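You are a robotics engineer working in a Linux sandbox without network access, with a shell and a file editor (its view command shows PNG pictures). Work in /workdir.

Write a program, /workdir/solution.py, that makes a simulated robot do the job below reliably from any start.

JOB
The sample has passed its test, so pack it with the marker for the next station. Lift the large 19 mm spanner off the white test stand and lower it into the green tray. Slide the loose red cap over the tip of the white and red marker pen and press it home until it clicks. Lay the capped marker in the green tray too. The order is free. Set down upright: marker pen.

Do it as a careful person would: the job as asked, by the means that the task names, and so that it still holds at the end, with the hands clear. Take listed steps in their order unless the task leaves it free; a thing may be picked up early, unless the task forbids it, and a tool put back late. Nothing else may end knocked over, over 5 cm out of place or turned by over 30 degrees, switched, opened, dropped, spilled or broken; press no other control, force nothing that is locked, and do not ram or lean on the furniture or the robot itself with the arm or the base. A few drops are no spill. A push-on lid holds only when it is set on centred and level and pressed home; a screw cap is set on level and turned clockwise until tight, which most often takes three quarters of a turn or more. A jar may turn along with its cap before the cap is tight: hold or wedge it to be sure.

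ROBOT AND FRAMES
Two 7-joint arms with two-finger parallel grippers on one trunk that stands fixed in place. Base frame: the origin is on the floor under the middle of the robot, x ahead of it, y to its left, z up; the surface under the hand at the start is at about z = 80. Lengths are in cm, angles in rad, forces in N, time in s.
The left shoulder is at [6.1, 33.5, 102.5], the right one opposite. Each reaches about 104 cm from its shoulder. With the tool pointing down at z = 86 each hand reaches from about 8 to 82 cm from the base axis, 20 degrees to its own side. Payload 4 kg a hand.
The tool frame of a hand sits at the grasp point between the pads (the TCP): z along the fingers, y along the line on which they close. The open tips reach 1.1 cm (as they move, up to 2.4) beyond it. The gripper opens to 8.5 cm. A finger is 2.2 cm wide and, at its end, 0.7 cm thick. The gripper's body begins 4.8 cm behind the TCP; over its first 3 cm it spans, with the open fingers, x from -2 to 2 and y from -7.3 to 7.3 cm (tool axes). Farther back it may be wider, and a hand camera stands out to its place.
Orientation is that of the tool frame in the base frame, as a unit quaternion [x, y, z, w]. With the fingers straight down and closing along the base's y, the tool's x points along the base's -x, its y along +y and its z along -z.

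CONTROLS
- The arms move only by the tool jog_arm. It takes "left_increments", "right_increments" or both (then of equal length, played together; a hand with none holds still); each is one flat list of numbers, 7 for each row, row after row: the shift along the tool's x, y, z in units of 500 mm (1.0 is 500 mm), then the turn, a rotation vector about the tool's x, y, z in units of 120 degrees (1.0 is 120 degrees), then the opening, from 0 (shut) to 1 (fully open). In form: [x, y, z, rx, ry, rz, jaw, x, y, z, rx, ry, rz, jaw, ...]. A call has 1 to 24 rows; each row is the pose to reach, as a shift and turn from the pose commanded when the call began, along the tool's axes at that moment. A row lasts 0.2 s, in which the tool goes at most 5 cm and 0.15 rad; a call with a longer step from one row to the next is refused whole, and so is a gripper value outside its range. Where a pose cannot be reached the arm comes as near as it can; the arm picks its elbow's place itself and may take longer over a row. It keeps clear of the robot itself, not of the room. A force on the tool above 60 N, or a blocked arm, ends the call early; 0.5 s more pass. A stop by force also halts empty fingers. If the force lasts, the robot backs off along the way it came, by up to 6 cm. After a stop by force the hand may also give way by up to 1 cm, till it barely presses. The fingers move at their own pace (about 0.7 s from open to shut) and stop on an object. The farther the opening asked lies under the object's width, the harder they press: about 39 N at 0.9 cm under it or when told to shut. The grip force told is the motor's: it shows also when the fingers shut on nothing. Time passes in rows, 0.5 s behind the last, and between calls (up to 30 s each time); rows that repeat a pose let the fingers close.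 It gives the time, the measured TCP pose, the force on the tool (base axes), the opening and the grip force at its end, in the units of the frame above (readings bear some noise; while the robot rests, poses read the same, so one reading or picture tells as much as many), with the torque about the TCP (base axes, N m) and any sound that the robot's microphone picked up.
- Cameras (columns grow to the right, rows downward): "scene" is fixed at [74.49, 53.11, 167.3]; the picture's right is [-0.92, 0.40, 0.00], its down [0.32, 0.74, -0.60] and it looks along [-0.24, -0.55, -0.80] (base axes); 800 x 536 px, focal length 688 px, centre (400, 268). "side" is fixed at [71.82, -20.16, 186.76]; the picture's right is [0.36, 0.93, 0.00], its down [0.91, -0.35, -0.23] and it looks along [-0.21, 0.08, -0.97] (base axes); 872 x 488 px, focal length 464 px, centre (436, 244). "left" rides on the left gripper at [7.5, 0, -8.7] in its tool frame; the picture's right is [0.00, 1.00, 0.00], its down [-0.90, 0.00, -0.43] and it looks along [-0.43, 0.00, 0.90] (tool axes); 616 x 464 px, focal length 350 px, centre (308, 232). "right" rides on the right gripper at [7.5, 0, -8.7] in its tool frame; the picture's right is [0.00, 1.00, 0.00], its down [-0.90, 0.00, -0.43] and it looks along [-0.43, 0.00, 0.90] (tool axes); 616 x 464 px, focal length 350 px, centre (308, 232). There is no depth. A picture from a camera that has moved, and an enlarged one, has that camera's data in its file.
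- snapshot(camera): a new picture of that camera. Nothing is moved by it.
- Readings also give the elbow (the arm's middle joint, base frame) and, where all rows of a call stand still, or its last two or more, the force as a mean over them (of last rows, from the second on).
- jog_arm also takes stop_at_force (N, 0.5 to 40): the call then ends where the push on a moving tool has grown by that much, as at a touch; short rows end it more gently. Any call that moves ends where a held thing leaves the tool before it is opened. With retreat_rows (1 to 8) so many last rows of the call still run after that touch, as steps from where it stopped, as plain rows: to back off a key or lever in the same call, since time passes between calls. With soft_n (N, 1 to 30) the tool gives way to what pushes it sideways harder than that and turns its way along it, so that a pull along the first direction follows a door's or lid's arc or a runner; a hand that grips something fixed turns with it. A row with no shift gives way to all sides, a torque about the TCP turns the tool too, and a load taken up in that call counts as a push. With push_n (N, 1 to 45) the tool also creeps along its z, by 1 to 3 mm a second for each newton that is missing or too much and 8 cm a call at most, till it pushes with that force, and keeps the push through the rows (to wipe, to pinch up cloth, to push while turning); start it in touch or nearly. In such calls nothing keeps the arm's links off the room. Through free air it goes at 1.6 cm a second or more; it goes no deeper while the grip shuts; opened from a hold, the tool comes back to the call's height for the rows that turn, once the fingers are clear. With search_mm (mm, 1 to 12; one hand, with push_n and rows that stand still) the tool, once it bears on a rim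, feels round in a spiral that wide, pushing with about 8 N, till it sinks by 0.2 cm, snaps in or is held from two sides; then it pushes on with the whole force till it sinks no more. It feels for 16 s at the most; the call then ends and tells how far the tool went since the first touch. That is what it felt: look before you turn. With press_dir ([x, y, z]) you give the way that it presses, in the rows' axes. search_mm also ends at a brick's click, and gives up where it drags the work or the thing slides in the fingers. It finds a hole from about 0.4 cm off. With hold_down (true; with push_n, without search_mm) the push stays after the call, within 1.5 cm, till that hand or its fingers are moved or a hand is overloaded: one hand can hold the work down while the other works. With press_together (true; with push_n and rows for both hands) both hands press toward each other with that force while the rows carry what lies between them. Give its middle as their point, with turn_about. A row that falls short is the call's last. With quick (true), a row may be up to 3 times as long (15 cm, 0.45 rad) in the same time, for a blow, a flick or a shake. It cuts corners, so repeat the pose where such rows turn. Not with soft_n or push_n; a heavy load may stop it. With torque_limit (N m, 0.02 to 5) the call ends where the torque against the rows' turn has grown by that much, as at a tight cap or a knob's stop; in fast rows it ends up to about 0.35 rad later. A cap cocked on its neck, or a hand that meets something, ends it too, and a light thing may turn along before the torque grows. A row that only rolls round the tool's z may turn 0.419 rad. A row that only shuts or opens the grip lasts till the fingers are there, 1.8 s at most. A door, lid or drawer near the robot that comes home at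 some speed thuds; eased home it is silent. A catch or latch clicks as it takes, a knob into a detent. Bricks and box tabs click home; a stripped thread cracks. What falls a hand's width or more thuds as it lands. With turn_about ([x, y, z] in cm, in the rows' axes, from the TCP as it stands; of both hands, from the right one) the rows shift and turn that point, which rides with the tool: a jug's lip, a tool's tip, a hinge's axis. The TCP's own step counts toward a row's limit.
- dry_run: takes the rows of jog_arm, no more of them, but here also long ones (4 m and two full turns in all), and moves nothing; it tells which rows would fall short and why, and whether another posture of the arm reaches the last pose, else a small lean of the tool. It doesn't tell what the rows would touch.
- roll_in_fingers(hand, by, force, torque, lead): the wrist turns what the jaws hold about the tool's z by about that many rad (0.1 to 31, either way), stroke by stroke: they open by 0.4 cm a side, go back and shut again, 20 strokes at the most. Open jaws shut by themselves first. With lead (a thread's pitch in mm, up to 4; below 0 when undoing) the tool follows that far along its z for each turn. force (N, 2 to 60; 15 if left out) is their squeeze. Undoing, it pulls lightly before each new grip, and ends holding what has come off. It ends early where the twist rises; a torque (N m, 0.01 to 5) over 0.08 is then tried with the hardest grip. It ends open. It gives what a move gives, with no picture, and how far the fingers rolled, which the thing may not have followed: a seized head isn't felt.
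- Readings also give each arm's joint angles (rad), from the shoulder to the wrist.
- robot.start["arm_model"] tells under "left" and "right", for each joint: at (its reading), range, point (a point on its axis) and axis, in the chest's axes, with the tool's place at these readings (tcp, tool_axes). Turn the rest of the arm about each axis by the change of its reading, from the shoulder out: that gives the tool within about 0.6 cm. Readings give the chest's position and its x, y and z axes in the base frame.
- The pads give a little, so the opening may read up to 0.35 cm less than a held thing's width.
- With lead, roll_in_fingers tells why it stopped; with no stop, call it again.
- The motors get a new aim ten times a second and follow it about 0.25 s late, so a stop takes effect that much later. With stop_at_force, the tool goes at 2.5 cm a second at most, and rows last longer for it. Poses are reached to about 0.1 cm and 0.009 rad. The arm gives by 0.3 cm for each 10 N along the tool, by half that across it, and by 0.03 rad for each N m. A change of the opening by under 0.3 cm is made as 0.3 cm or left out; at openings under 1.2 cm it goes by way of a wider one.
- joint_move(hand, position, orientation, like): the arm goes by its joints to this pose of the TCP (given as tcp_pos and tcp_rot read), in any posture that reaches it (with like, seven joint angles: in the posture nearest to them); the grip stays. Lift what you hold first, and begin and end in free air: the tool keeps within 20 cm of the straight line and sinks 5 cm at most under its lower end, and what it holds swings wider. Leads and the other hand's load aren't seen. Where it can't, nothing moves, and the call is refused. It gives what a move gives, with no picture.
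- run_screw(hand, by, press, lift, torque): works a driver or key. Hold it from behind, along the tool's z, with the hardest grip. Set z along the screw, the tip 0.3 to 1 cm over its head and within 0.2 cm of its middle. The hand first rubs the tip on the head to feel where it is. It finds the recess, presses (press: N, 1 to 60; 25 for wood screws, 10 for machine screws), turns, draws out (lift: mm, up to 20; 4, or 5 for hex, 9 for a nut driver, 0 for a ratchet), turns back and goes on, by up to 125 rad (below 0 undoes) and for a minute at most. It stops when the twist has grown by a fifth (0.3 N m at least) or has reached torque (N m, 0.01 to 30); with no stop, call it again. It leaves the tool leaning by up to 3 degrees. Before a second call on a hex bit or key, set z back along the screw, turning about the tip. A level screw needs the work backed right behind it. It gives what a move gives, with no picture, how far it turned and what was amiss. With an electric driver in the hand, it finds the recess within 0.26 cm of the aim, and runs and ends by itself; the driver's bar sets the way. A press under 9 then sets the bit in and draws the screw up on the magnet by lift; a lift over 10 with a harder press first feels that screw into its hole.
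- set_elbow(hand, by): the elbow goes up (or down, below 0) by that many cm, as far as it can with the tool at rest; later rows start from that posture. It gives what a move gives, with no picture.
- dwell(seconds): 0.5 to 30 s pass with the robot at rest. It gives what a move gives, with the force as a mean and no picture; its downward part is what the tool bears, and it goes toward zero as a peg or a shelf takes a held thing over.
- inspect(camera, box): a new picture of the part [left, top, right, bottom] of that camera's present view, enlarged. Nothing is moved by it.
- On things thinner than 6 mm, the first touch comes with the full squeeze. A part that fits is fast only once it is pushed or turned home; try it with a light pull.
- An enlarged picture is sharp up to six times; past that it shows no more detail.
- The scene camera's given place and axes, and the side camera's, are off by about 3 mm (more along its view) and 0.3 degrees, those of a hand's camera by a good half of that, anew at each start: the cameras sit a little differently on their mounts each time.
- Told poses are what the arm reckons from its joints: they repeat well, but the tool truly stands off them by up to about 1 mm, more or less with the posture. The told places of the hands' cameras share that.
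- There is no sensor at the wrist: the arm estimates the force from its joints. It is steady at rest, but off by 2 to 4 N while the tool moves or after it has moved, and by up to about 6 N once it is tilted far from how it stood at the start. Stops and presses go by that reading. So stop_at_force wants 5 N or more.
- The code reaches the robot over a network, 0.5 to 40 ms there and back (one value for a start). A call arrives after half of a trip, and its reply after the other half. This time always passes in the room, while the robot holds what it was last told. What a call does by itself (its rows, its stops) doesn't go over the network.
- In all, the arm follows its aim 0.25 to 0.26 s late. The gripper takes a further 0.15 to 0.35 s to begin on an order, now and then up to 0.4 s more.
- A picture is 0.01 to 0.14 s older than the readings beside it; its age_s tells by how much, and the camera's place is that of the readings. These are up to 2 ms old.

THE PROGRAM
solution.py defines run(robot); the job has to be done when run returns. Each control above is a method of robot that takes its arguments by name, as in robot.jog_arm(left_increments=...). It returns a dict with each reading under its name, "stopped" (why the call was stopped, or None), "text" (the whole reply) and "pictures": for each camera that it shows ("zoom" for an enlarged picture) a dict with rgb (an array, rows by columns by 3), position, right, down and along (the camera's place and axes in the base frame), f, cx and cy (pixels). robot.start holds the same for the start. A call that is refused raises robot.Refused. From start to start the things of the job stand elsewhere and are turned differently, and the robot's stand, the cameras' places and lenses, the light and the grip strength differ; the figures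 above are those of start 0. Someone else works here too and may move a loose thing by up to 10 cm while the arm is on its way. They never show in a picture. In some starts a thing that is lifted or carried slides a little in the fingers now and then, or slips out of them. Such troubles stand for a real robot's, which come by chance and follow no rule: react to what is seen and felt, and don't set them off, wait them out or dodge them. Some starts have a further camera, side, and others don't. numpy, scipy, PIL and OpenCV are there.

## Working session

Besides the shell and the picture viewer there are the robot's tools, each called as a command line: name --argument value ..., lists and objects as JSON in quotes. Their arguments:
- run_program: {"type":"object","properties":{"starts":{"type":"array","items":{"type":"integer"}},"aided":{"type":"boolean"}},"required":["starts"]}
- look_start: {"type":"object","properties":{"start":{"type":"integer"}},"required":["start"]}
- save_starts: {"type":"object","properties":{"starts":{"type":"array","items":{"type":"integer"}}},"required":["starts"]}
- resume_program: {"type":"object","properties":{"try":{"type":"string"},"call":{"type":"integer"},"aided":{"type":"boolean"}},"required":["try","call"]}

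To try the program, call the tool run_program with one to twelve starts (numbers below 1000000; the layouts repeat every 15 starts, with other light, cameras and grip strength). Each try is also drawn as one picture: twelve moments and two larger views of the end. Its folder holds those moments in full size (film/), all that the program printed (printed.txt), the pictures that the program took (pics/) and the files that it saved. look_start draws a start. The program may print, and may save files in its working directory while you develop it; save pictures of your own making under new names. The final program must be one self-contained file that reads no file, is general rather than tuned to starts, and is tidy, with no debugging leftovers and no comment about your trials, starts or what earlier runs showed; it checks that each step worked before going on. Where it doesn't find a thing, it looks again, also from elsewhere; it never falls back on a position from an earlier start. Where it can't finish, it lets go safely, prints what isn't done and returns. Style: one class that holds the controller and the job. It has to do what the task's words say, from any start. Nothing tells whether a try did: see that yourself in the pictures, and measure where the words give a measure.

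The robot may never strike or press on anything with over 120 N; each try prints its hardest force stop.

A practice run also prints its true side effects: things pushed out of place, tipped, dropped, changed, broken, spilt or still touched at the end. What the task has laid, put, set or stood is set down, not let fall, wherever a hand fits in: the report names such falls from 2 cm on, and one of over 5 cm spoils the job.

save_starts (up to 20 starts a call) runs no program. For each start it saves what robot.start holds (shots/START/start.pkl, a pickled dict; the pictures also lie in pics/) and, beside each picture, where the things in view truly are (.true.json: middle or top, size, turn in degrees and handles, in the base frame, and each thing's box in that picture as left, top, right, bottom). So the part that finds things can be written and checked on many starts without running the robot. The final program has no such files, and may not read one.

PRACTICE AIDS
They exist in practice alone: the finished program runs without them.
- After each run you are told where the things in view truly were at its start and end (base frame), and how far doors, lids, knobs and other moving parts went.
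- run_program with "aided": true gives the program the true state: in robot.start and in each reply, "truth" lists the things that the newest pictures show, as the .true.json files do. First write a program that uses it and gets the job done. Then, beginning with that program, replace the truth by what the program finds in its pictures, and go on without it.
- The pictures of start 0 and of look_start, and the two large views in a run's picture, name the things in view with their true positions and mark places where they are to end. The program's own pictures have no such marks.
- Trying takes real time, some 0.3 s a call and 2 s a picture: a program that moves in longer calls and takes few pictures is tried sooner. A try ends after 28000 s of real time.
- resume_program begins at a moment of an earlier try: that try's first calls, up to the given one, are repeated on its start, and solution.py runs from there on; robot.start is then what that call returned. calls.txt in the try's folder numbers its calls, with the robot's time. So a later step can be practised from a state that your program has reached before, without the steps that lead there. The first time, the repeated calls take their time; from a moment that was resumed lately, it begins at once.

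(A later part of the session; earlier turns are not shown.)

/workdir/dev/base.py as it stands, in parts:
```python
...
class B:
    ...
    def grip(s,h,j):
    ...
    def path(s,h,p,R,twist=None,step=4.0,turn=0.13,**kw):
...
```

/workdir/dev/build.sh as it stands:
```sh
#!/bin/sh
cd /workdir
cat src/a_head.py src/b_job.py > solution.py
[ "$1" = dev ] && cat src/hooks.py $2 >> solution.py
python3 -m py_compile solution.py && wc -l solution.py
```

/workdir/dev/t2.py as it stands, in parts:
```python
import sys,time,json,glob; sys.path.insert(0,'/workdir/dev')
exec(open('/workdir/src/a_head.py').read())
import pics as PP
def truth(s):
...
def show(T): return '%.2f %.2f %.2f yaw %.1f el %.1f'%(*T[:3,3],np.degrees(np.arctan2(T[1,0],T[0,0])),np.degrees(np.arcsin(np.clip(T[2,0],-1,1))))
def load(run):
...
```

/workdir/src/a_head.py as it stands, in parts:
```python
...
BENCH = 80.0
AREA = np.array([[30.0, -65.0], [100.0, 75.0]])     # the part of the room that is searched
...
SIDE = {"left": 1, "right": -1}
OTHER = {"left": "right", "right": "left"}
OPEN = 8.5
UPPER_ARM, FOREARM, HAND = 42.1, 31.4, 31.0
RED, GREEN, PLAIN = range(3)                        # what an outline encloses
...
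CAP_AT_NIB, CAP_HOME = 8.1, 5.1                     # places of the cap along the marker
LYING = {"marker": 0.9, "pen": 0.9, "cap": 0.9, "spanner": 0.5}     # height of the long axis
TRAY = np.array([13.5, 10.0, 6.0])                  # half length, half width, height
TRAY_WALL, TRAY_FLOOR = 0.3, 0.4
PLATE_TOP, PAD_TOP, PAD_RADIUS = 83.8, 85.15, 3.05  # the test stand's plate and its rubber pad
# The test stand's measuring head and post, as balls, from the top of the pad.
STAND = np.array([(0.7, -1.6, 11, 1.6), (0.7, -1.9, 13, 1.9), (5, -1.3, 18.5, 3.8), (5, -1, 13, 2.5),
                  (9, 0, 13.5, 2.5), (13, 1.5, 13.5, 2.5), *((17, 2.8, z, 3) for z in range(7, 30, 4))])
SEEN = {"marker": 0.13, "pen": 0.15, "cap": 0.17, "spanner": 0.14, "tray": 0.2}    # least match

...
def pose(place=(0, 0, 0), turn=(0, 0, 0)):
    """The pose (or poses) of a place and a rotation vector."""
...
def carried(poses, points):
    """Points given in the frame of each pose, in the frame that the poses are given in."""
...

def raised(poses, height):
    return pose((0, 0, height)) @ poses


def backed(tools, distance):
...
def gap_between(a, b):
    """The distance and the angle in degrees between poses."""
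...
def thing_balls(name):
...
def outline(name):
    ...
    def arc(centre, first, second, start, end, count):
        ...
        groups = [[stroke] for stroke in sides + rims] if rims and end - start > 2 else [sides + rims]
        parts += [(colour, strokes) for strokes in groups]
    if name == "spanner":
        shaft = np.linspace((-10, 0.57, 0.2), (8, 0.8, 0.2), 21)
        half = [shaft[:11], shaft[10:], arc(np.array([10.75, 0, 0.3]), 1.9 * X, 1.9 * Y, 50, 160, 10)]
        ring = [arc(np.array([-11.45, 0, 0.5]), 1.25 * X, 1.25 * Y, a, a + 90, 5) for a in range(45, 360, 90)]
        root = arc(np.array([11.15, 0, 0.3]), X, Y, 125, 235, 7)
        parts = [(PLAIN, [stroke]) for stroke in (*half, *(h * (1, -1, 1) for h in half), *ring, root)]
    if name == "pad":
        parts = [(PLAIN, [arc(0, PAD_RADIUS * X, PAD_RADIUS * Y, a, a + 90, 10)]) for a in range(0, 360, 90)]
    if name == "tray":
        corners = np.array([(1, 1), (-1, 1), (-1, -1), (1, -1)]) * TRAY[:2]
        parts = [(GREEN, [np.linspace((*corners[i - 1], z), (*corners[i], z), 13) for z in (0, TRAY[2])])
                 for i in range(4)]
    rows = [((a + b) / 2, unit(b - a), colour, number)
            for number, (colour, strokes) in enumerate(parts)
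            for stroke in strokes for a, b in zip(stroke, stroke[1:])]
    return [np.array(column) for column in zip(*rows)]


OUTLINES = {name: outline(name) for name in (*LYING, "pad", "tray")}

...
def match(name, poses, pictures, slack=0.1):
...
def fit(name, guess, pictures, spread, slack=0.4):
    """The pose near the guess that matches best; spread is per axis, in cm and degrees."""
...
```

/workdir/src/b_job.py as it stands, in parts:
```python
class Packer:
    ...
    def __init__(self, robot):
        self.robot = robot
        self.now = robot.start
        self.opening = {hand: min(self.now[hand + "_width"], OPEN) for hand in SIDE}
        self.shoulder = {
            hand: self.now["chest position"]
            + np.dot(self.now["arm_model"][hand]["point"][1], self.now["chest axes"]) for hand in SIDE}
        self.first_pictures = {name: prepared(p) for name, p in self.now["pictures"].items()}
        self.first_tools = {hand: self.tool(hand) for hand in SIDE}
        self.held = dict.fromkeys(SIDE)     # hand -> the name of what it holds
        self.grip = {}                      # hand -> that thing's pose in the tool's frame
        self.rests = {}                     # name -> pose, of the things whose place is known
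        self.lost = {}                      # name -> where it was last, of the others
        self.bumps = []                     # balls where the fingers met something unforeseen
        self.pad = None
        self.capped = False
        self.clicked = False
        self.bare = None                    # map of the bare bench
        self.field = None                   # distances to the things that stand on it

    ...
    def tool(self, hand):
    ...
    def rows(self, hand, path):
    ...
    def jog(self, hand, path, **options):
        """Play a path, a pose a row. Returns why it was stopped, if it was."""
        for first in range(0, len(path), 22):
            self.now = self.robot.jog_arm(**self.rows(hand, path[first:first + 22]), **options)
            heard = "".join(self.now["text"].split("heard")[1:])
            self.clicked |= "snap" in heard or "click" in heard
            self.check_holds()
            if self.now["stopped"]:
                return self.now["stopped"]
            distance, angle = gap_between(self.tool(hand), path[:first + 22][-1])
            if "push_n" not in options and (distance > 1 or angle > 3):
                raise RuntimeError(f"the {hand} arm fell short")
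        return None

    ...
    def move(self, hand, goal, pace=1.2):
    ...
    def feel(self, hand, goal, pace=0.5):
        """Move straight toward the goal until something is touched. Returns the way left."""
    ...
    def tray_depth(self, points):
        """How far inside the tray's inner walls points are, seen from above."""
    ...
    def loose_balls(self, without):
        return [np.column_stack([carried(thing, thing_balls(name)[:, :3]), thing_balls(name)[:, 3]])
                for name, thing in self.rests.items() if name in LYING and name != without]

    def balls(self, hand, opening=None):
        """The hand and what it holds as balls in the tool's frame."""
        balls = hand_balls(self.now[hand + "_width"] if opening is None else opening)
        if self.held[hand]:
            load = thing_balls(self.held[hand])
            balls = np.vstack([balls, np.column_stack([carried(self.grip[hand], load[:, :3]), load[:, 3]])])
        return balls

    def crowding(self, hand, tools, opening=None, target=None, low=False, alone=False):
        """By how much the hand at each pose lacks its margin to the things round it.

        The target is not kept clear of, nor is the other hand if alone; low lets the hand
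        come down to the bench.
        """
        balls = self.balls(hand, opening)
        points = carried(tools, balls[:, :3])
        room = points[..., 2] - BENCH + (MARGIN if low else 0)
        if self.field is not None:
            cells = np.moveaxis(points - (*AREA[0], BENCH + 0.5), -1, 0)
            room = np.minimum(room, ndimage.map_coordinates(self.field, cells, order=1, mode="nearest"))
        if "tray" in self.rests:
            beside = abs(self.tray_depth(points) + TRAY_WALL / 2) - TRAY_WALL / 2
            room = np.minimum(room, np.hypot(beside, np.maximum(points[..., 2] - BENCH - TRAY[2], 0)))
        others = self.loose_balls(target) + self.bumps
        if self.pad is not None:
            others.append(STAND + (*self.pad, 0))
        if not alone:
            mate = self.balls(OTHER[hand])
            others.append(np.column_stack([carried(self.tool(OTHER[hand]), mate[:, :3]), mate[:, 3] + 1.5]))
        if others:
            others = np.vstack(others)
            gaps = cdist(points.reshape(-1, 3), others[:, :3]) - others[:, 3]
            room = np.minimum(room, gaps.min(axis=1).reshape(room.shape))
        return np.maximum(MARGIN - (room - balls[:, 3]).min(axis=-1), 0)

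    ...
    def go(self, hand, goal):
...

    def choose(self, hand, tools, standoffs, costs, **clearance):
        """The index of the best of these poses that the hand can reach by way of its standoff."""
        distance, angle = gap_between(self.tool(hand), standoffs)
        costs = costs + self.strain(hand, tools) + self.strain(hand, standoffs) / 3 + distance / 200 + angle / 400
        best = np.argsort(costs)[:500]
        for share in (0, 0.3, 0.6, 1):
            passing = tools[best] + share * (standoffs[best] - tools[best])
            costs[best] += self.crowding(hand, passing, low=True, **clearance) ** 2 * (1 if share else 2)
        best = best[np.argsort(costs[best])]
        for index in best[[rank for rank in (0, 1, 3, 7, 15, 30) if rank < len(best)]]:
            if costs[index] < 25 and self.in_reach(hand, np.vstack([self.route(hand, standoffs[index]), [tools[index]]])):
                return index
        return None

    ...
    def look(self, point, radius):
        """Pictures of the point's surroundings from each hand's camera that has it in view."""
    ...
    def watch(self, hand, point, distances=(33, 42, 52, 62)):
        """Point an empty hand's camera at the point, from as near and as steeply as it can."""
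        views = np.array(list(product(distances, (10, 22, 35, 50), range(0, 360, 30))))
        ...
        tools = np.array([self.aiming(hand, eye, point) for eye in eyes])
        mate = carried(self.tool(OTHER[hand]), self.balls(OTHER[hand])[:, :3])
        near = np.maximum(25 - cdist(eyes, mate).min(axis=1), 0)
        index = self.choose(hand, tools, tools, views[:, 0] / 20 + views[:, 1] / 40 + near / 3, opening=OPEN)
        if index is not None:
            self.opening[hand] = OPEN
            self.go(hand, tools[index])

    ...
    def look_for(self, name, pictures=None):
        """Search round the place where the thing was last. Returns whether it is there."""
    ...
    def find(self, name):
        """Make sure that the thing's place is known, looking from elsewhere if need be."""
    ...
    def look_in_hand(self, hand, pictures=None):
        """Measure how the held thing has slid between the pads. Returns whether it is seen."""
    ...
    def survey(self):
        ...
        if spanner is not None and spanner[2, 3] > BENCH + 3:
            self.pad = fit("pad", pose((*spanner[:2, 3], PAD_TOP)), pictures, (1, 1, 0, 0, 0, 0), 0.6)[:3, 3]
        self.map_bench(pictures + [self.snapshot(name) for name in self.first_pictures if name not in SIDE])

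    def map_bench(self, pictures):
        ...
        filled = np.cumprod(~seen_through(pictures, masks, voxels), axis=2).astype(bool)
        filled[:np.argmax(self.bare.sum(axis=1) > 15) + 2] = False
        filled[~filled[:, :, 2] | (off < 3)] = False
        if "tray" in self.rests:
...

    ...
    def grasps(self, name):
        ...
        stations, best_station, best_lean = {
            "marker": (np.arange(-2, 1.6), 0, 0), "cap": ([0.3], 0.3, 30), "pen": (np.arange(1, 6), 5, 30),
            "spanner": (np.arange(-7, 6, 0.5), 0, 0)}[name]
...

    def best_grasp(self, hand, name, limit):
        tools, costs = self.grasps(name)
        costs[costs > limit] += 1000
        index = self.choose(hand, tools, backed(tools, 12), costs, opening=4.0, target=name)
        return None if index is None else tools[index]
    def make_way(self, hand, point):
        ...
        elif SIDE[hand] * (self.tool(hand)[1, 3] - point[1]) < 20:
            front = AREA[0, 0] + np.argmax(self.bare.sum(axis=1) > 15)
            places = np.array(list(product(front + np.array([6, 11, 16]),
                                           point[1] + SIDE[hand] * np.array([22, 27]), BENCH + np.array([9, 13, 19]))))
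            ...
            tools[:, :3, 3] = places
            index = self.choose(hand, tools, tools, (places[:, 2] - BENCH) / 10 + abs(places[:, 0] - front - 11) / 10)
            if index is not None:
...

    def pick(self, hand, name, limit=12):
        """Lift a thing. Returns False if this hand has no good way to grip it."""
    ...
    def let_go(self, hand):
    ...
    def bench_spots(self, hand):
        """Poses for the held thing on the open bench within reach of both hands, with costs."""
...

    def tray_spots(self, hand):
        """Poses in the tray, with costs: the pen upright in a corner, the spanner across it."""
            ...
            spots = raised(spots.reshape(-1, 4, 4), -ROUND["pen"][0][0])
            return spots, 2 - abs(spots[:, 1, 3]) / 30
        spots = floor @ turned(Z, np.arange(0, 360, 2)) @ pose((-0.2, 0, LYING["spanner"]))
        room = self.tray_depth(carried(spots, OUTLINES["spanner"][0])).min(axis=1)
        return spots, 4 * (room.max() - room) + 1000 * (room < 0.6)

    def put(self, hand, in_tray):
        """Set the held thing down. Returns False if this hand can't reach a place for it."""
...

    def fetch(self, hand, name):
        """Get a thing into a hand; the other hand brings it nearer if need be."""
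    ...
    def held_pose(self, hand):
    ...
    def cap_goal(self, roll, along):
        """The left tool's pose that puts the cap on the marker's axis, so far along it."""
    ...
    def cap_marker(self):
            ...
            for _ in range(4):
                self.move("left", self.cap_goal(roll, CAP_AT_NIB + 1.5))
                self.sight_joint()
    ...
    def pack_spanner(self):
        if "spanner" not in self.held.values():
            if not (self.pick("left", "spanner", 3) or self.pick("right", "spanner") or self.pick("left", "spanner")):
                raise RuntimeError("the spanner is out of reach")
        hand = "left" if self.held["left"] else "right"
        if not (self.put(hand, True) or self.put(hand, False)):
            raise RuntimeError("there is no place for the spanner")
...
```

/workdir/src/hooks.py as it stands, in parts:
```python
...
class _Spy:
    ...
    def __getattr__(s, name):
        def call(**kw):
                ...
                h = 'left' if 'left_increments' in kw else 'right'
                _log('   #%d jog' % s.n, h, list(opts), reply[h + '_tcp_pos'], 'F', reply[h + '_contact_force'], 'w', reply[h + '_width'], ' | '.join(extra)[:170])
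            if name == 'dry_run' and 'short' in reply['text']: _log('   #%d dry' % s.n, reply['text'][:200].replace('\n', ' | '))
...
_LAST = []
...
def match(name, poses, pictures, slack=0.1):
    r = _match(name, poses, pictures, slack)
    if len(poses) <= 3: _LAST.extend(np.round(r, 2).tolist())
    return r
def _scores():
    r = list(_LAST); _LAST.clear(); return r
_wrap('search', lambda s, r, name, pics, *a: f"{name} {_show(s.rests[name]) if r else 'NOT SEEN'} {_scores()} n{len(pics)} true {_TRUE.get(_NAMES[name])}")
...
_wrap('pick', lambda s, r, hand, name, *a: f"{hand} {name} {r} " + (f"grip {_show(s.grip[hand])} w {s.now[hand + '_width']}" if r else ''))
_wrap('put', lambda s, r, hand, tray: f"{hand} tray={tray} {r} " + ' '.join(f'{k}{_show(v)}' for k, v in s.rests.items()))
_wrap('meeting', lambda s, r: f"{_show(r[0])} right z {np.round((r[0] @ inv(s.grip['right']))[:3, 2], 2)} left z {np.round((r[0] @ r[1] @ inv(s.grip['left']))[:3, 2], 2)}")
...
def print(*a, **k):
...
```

View /workdir/dev/m.png

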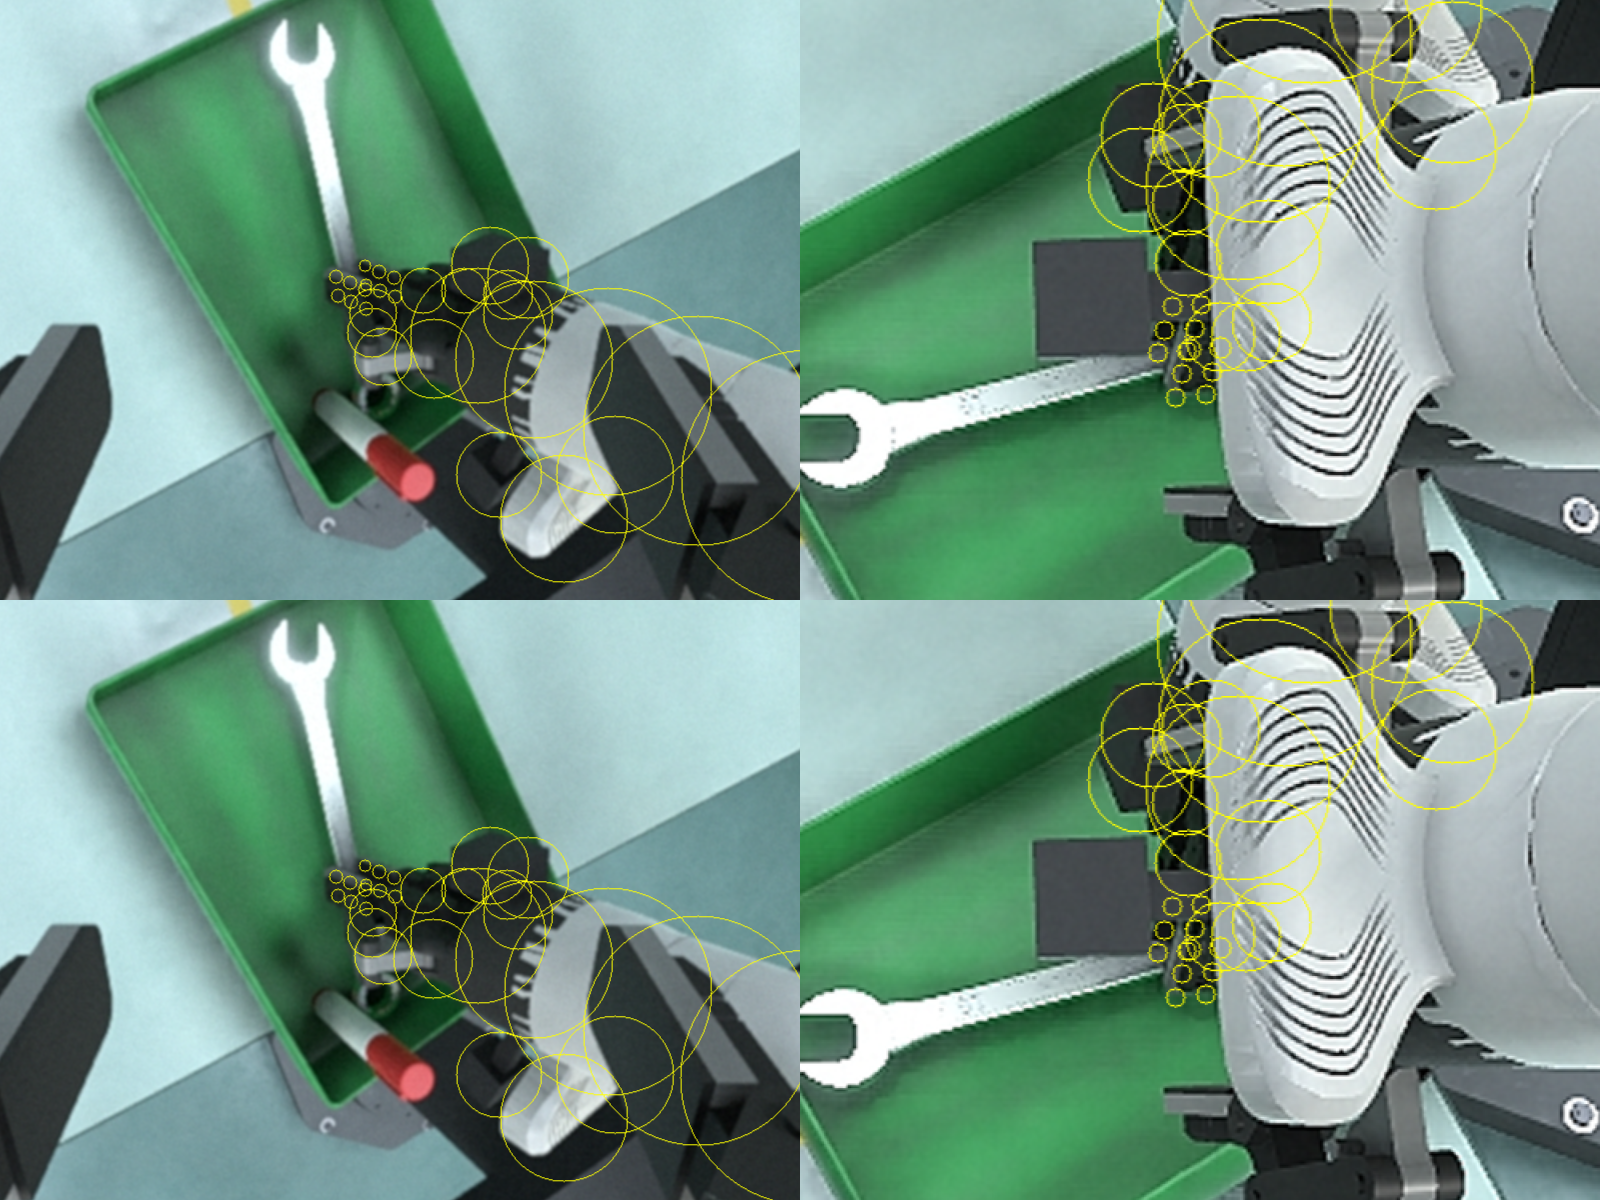

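```bash
cd /workdir; python3 - <<'E'
a=open('src/a_head.py').read()
def sub(s,old,new):
    assert s.count(old)==1,(s.count(old),old); return s.replace(old,new)
a=sub(a,"parts = [(PLAIN, [arc(0, PAD_RADIUS * X, PAD_RADIUS * Y, a, a + 90, 10)]) for a in range(0, 360, 90)]",
"parts = [(PLAIN, [arc(z * Z, PAD_RADIUS * X, PAD_RADIUS * Y, a, a + 45, 5)\n                          for z in (0, PLATE_TOP - PAD_TOP)]) for a in range(0, 360, 45)]")
open('src/a_head.py','w').write(a)
E
cd dev; python3 - <<'E'
from t2 import *
for run,s in [('009_start%d'%s,s) for s in (0,1,4,7,11,13)]+[('011_start0',0)]:
    pcs=[p for p in load(run) if p['name'] in ('left','right')][:(6 if run[:3]=='011' else 99)]
    tr=truth(s); sp=tr['spanner']['centre']
    T=fit('pad',pose((*sp[:2],PAD_TOP)),pcs,(1,1,0,0,0,0),.6)
    print(run,len(pcs),show(T),tr['rubber pad']['centre'],match('pad',T[None],pcs))
for s in range(15):
    tr=truth(s); print(s,tr['pass tray']['centre'],tr['pass tray'].get('yaw'),tr['marker pen']['centre'])
E
```

```text
009_start0 7 77.56 -29.13 85.15 yaw 0.0 el 0.0 [77.5, -28.8, 84.5] [0.17725717]Traceback (most recent call last):
  File "<stdin>", line 6, in <module>
KeyError: 'rubber pad'
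```

```bash
cd /workdir/dev; python3 - <<'E'
from t2 import *
for run,s in [('009_start%d'%s,s) for s in (0,1,4,7,11,13)]+[('011_start0',0)]:
    pcs=[p for p in load(run) if p['name'] in ('left','right')][:(6 if run[:3]=='011' else 99)]
    tr=truth(s); sp=tr['spanner']['centre']
    T=fit('pad',pose((*sp[:2],PAD_TOP)),pcs,(1,1,0,0,0,0),.6)
    print(run,len(pcs),np.round(T[:2,3]-sp[:2]-(-.7,-.9),2),match('pad',T[None],pcs))
for s in range(15):
    tr=truth(s); print(s,tr['pass tray']['centre'],tr['pass tray'].get('yaw'),tr.get('marker pen',{}).get('centre'))
E
```

```text
009_start0 7 [ 0.06 -0.33] [0.17725717]
009_start1 7 [0.26 0.12] [0.09605587]
009_start4 7 [ 0.08 -0.14] [0.15782228]
009_start7 7 [-0.13  0.07] [0.25036622]
009_start11 7 [0.04 0.05] [0.2249865]
009_start13 7 [ 0.48 -0.17] [0.28630549]
011_start0 6 [-0.91 -0.2 ] [0.16200036]
0 [56.3, 21.8, 83.0] 8.0 [61.9, -6.9, 80.9]
1 [69.2, 46.3, 80.4] -10.0 [66.9, 3.1, 80.9]
2 [55.9, 22.0, 83.0] -10.0 [61.9, -6.9, 80.9]
3 [55.9, 38.4, 83.0] -71.0 [61.9, 3.1, 80.9]
4 [53.2, 24.9, 83.0] 90.0 [61.9, -1.9, 80.9]
5 [60.7, 17.7, 83.0] 91.0 [61.9, -1.9, 80.9]
6 [61.3, 13.9, 83.0] 68.0 [66.9, -6.9, 80.9]
7 [62.6, 37.1, 80.4] -17.0 [56.9, -1.9, 80.9]
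8 [51.6, 24.6, 83.0] -99.0 [56.9, -6.9, 80.9]
9 [57.5, 35.8, 80.4] -25.0 [56.9, -6.9, 80.9]
10 [52.2, 16.6, 83.0] 76.0 [56.9, -6.9, 80.9]
11 [50.9, 14.7, 83.0] -177.0 [56.9, -1.9, 80.9]
12 [62.5, 34.2, 83.0] -176.0 [61.9, -1.9, 80.9]
13 [71.0, 32.5, 83.0] 160.0 [66.9, -6.9, 80.9]
14 [66.0, 35.0, 80.4] -95.0 [61.9, -6.9, 80.9]
```

```bash
cd /workdir; python3 - <<'E'
a=open('src/a_head.py').read(); b=open('src/b_job.py').read()
def sub(s,old,new):
    assert s.count(old)==1,(s.count(old),old); return s.replace(old,new)
i=a.index('    if name == "pad":'); j=a.index('    if name == "tray":\n        corners')
a=a[:i]+a[j:]
a=sub(a,'(*LYING, "pad", "tray")','(*LYING, "tray")')
a=sub(a,'''STAND = np.array([(0.7, -1.6, 11, 1.6), (0.7, -1.9, 13, 1.9), (5, -1.3, 18.5, 3.8), (5, -1, 13, 2.5),
                  (9, 0, 13.5, 2.5), (13, 1.5, 13.5, 2.5), *((17, 2.8, z, 3) for z in range(7, 30, 4))])''',
'''STAND = np.array([(0, -1.6, 11, 1.6), (0, -1.9, 13, 1.9), (4.2, -1.3, 18.5, 3.8), (4.2, -1, 13, 2.5),
                  (8, 0, 13.5, 2.5), (12, 1.5, 13.5, 2.5), *((16, 2.8, z, 3) for z in range(7, 30, 4))])
BALANCE = 0.8                                       # where the spanner's weight bears on the pad''')
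a=sub(a,'"tray": 0.2}','"tray": 0.14}')
b=sub(b,'''            self.pad = fit("pad", pose((*spanner[:2, 3], PAD_TOP)), pictures, (1, 1, 0, 0, 0, 0), 0.6)[:3, 3]
''','''            self.pad = np.append(spanner[:2, 3] + BALANCE * spanner[:2, 0], PAD_TOP)
''')
b=sub(b,'''            distance, angle = gap_between(self.tool(hand), path[:first + 22][-1])
            if "push_n" not in options and (distance > 1 or angle > 3):
                raise RuntimeError(f"the {hand} arm fell short")
''','''            distance, angle = gap_between(self.tool(hand), rows[-1])
            if "out of reach" in self.now["text"] and (distance > 0.7 or angle > 3):
                raise RuntimeError(f"the {hand} arm fell short")
''')
b=sub(b,'''            self.now = self.robot.jog_arm(**self.rows(hand, path[first:first + 22]), **options)
''','''            rows = path[first:first + 22]
            self.now = self.robot.jog_arm(**self.rows(hand, rows), **options)
''')
# forearm of the other arm
b=sub(b,'''            mate = self.balls(OTHER[hand])
            others.append(np.column_stack([carried(self.tool(OTHER[hand]), mate[:, :3]), mate[:, 3] + 1.5]))
''','''            mate = OTHER[hand]
            others.append(moved(self.tool(mate), self.balls(mate)) + (0, 0, 0, 1.5))
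            wrist = backed(self.tool(mate), HAND)[:3, 3]
            others.append(np.linspace((*wrist, 8), (*self.now[mate + "_elbow"], 8), 5))
''')
a=sub(a,'''def raised(poses''','''def moved(change, balls):
    return np.column_stack([carried(change, balls[:, :3]), balls[:, 3]])


def raised(poses''')
b=sub(b,'''        return [np.column_stack([carried(thing, thing_balls(name)[:, :3]), thing_balls(name)[:, 3]])
                for name, thing in self.rests.items() if name in LYING and name != without]''',
'''        return [moved(thing, thing_balls(name))
                for name, thing in self.rests.items() if name in LYING and name != without]''')
b=sub(b,'''            load = thing_balls(self.held[hand])
            balls = np.vstack([balls, np.column_stack([carried(self.grip[hand], load[:, :3]), load[:, 3]])])
''','''            balls = np.vstack([balls, moved(self.grip[hand], thing_balls(self.held[hand]))])
''')
b=sub(b,'''        mate = carried(self.tool(OTHER[hand]), self.balls(OTHER[hand])[:, :3])
        near = np.maximum(25 - cdist(eyes, mate).min(axis=1), 0)
        index = self.choose(hand, tools, tools, views[:, 0] / 20 + views[:, 1] / 40 + near / 3, opening=OPEN)
''','''        crossed = np.maximum(24 - SIDE[hand] * (eyes[:, 1] - self.tool(OTHER[hand])[1, 3]), 0)
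        index = self.choose(hand, tools, tools, views[:, 0] / 20 + views[:, 1] / 40 + crossed / 3, opening=OPEN)
''')
b=sub(b,"def choose(self, hand, tools, standoffs, costs, **clearance):","def choose(self, hand, tools, standoffs, costs, limit=25, **clearance):")
b=sub(b,"if costs[index] < 25 and","if costs[index] < limit and")
b=sub(b,'''        costs[costs > limit] += 1000
        index = self.choose(hand, tools, backed(tools, 12), costs, opening=4.0, target=name)''',
'''        index = self.choose(hand, tools, backed(tools, 12), costs, limit, opening=4.0, target=name)''')
b=sub(b,"def pick(self, hand, name, limit=12):","def pick(self, hand, name, limit=25):")
b=sub(b,'self.pick("left", "spanner", 3)','self.pick("left", "spanner", 5)')
b=sub(b,"        filled[:np.argmax(self.bare.sum(axis=1) > 15) + 2] = False\n",
"        self.front = cells[np.argmax(self.bare.sum(axis=1) > 15), 0, 0]\n        filled[cells[..., 0] < self.front + 2] = False\n")
b=sub(b,'''            front = AREA[0, 0] + np.argmax(self.bare.sum(axis=1) > 15)
''','')
b=b.replace("front + np.array([6, 11, 16])","self.front + np.array([6, 11, 16])").replace("places[:, 0] - front - 11","places[:, 0] - self.front - 11")
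b=sub(b,'''        self.field = None  ''','''        self.front = None                   # x of its front edge
        self.field = None  ''')
b=sub(b,'''            return spots, 2 - abs(spots[:, 1, 3]) / 30
''','''            overhang = np.maximum(self.front + 2 - spots[:, 0, 3], 0)
            return spots, 2 - spots[:, 1, 3] / 30 + 2 * overhang
''')
b=sub(b,'''        room = self.tray_depth(carried(spots, OUTLINES["spanner"][0])).min(axis=1)
        return spots, 4 * (room.max() - room) + 1000 * (room < 0.6)
''','''        points = carried(spots, OUTLINES["spanner"][0])
        room = self.tray_depth(points).min(axis=1)
        return spots, 6 * (room.max() - room) + 1000 * (room < 0.8) + self.near("pen", points, 5) ** 2
''')
b=sub(b,'''    def tray_spots(self''','''    def near(self, name, points, distance):
        """By how much each set of points comes nearer than that to a thing, seen from above."""
        if name not in self.rests:
            return 0
        balls = moved(self.rests[name], thing_balls(name))
        gaps = norm(points[..., None, :2] - balls[:, :2], axis=-1) - balls[:, 3]
        return np.maximum(distance - gaps.min(axis=(-2, -1)), 0)

    def tray_spots(self''')
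b=sub(b,"return spots, 2 - spots[:, 1, 3] / 30 + 2 * overhang",'return spots, 2 - spots[:, 1, 3] / 30 + 2 * overhang + self.near("spanner", spots[:, None, :3, 3], 4) ** 2')
old=b[b.index("    def put(self"):b.index("    def fetch(self")]
b=sub(b,old,'''    def put(self, hand, in_tray, limit=25):
        """Set the held thing down. Returns False if this hand can't reach a good place for it."""
        name = self.held[hand]
        hover = TRAY[2] + 2.5 if in_tray else 3.5
        for looks in range(4):
            self.find("tray")
            spots, costs = self.tray_spots(hand) if in_tray else self.bench_spots(hand)
            tools = spots @ inv(self.grip[hand])
            index = self.choose(hand, tools, raised(tools, hover), costs + (1 + tools[:, 2, 2]), limit + looks)
            if index is None:
                return False
            distance, _ = gap_between(self.tool(hand), raised(tools[index], hover))
            self.go(hand, raised(tools[index], hover))
            if looks and distance < 4:
                break
            if in_tray and not self.held[OTHER[hand]]:
                self.watch(OTHER[hand], self.rests["tray"][:3, 3] + 4 * Z)
            pictures = self.look(self.held_pose(hand)[:3, 3], 26 if in_tray else 17)
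            self.look_in_hand(hand, pictures)
            if in_tray:
                self.look_for("tray", pictures)
        # Fingers that reach past the thing touch down before it does.
        balls = moved(tools[index], self.balls(hand))
        goal = raised(tools[index], BENCH + in_tray * TRAY_FLOOR - (balls[:, 2] - balls[:, 3]).min())
        early = 2 if self.feel(hand, raised(goal, 1.2)) > 0.5 else self.feel(hand, raised(goal, -2), 0.15) - 2
        if early > 1.5:
            self.move(hand, raised(goal, hover))
            raise RuntimeError(f"the {name} met something on its way down")
        if name == "spanner":
            self.move(hand, raised(self.tool(hand), 0.25))
        self.rests[name] = spots[index]
        self.let_go(hand)
        return True

''')
b=sub(b,'''        if not (self.put(hand, True) or self.put(hand, False)):''','''        if not (self.put(hand, True, 25 if hand == "left" else 6) or self.put(hand, False)):''')
b=sub(b,'''        hand = "left" if self.held["left"] else "right"
''','''        hand = "left" if self.held["left"] == "spanner" else "right"
''')
b=sub(b,'''"marker": (np.arange(-2, 1.6), 0, 0)''','''"marker": (np.arange(-2, 1.6, 0.5), 0.5, 0)''')
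b=sub(b,"self.cap_goal(roll, CAP_AT_NIB + 1.5)","self.cap_goal(roll, CAP_AT_NIB + 1.3)")
open('src/a_head.py','w').write(a); open('src/b_job.py','w').write(b)
h=open('src/hooks.py').read()
h=h.replace("lambda s, r, hand, tray: f","lambda s, r, hand, tray, *a: f")
h=h.replace("reply[h + '_width'], ' | '.join(extra)[:170])","reply[h + '_width'], ' | '.join(extra).replace('the force on the tool changed by as much as was asked','touch').split('; the commanded')[0][:170])")
h=h.replace("r = list(_LAST); _LAST.clear(); return r","r = list(_LAST)[-4:]; _LAST.clear(); return r")
h=h.replace("if len(poses) <= 3:","if len(poses) <= 4:").replace("if len(poses) <= 4: _LAST","if len(poses) in (1, 3): _LAST")
open('src/hooks.py','w').write(h)
E
dev/build.sh dev
```

```text
1136 solution.py
```

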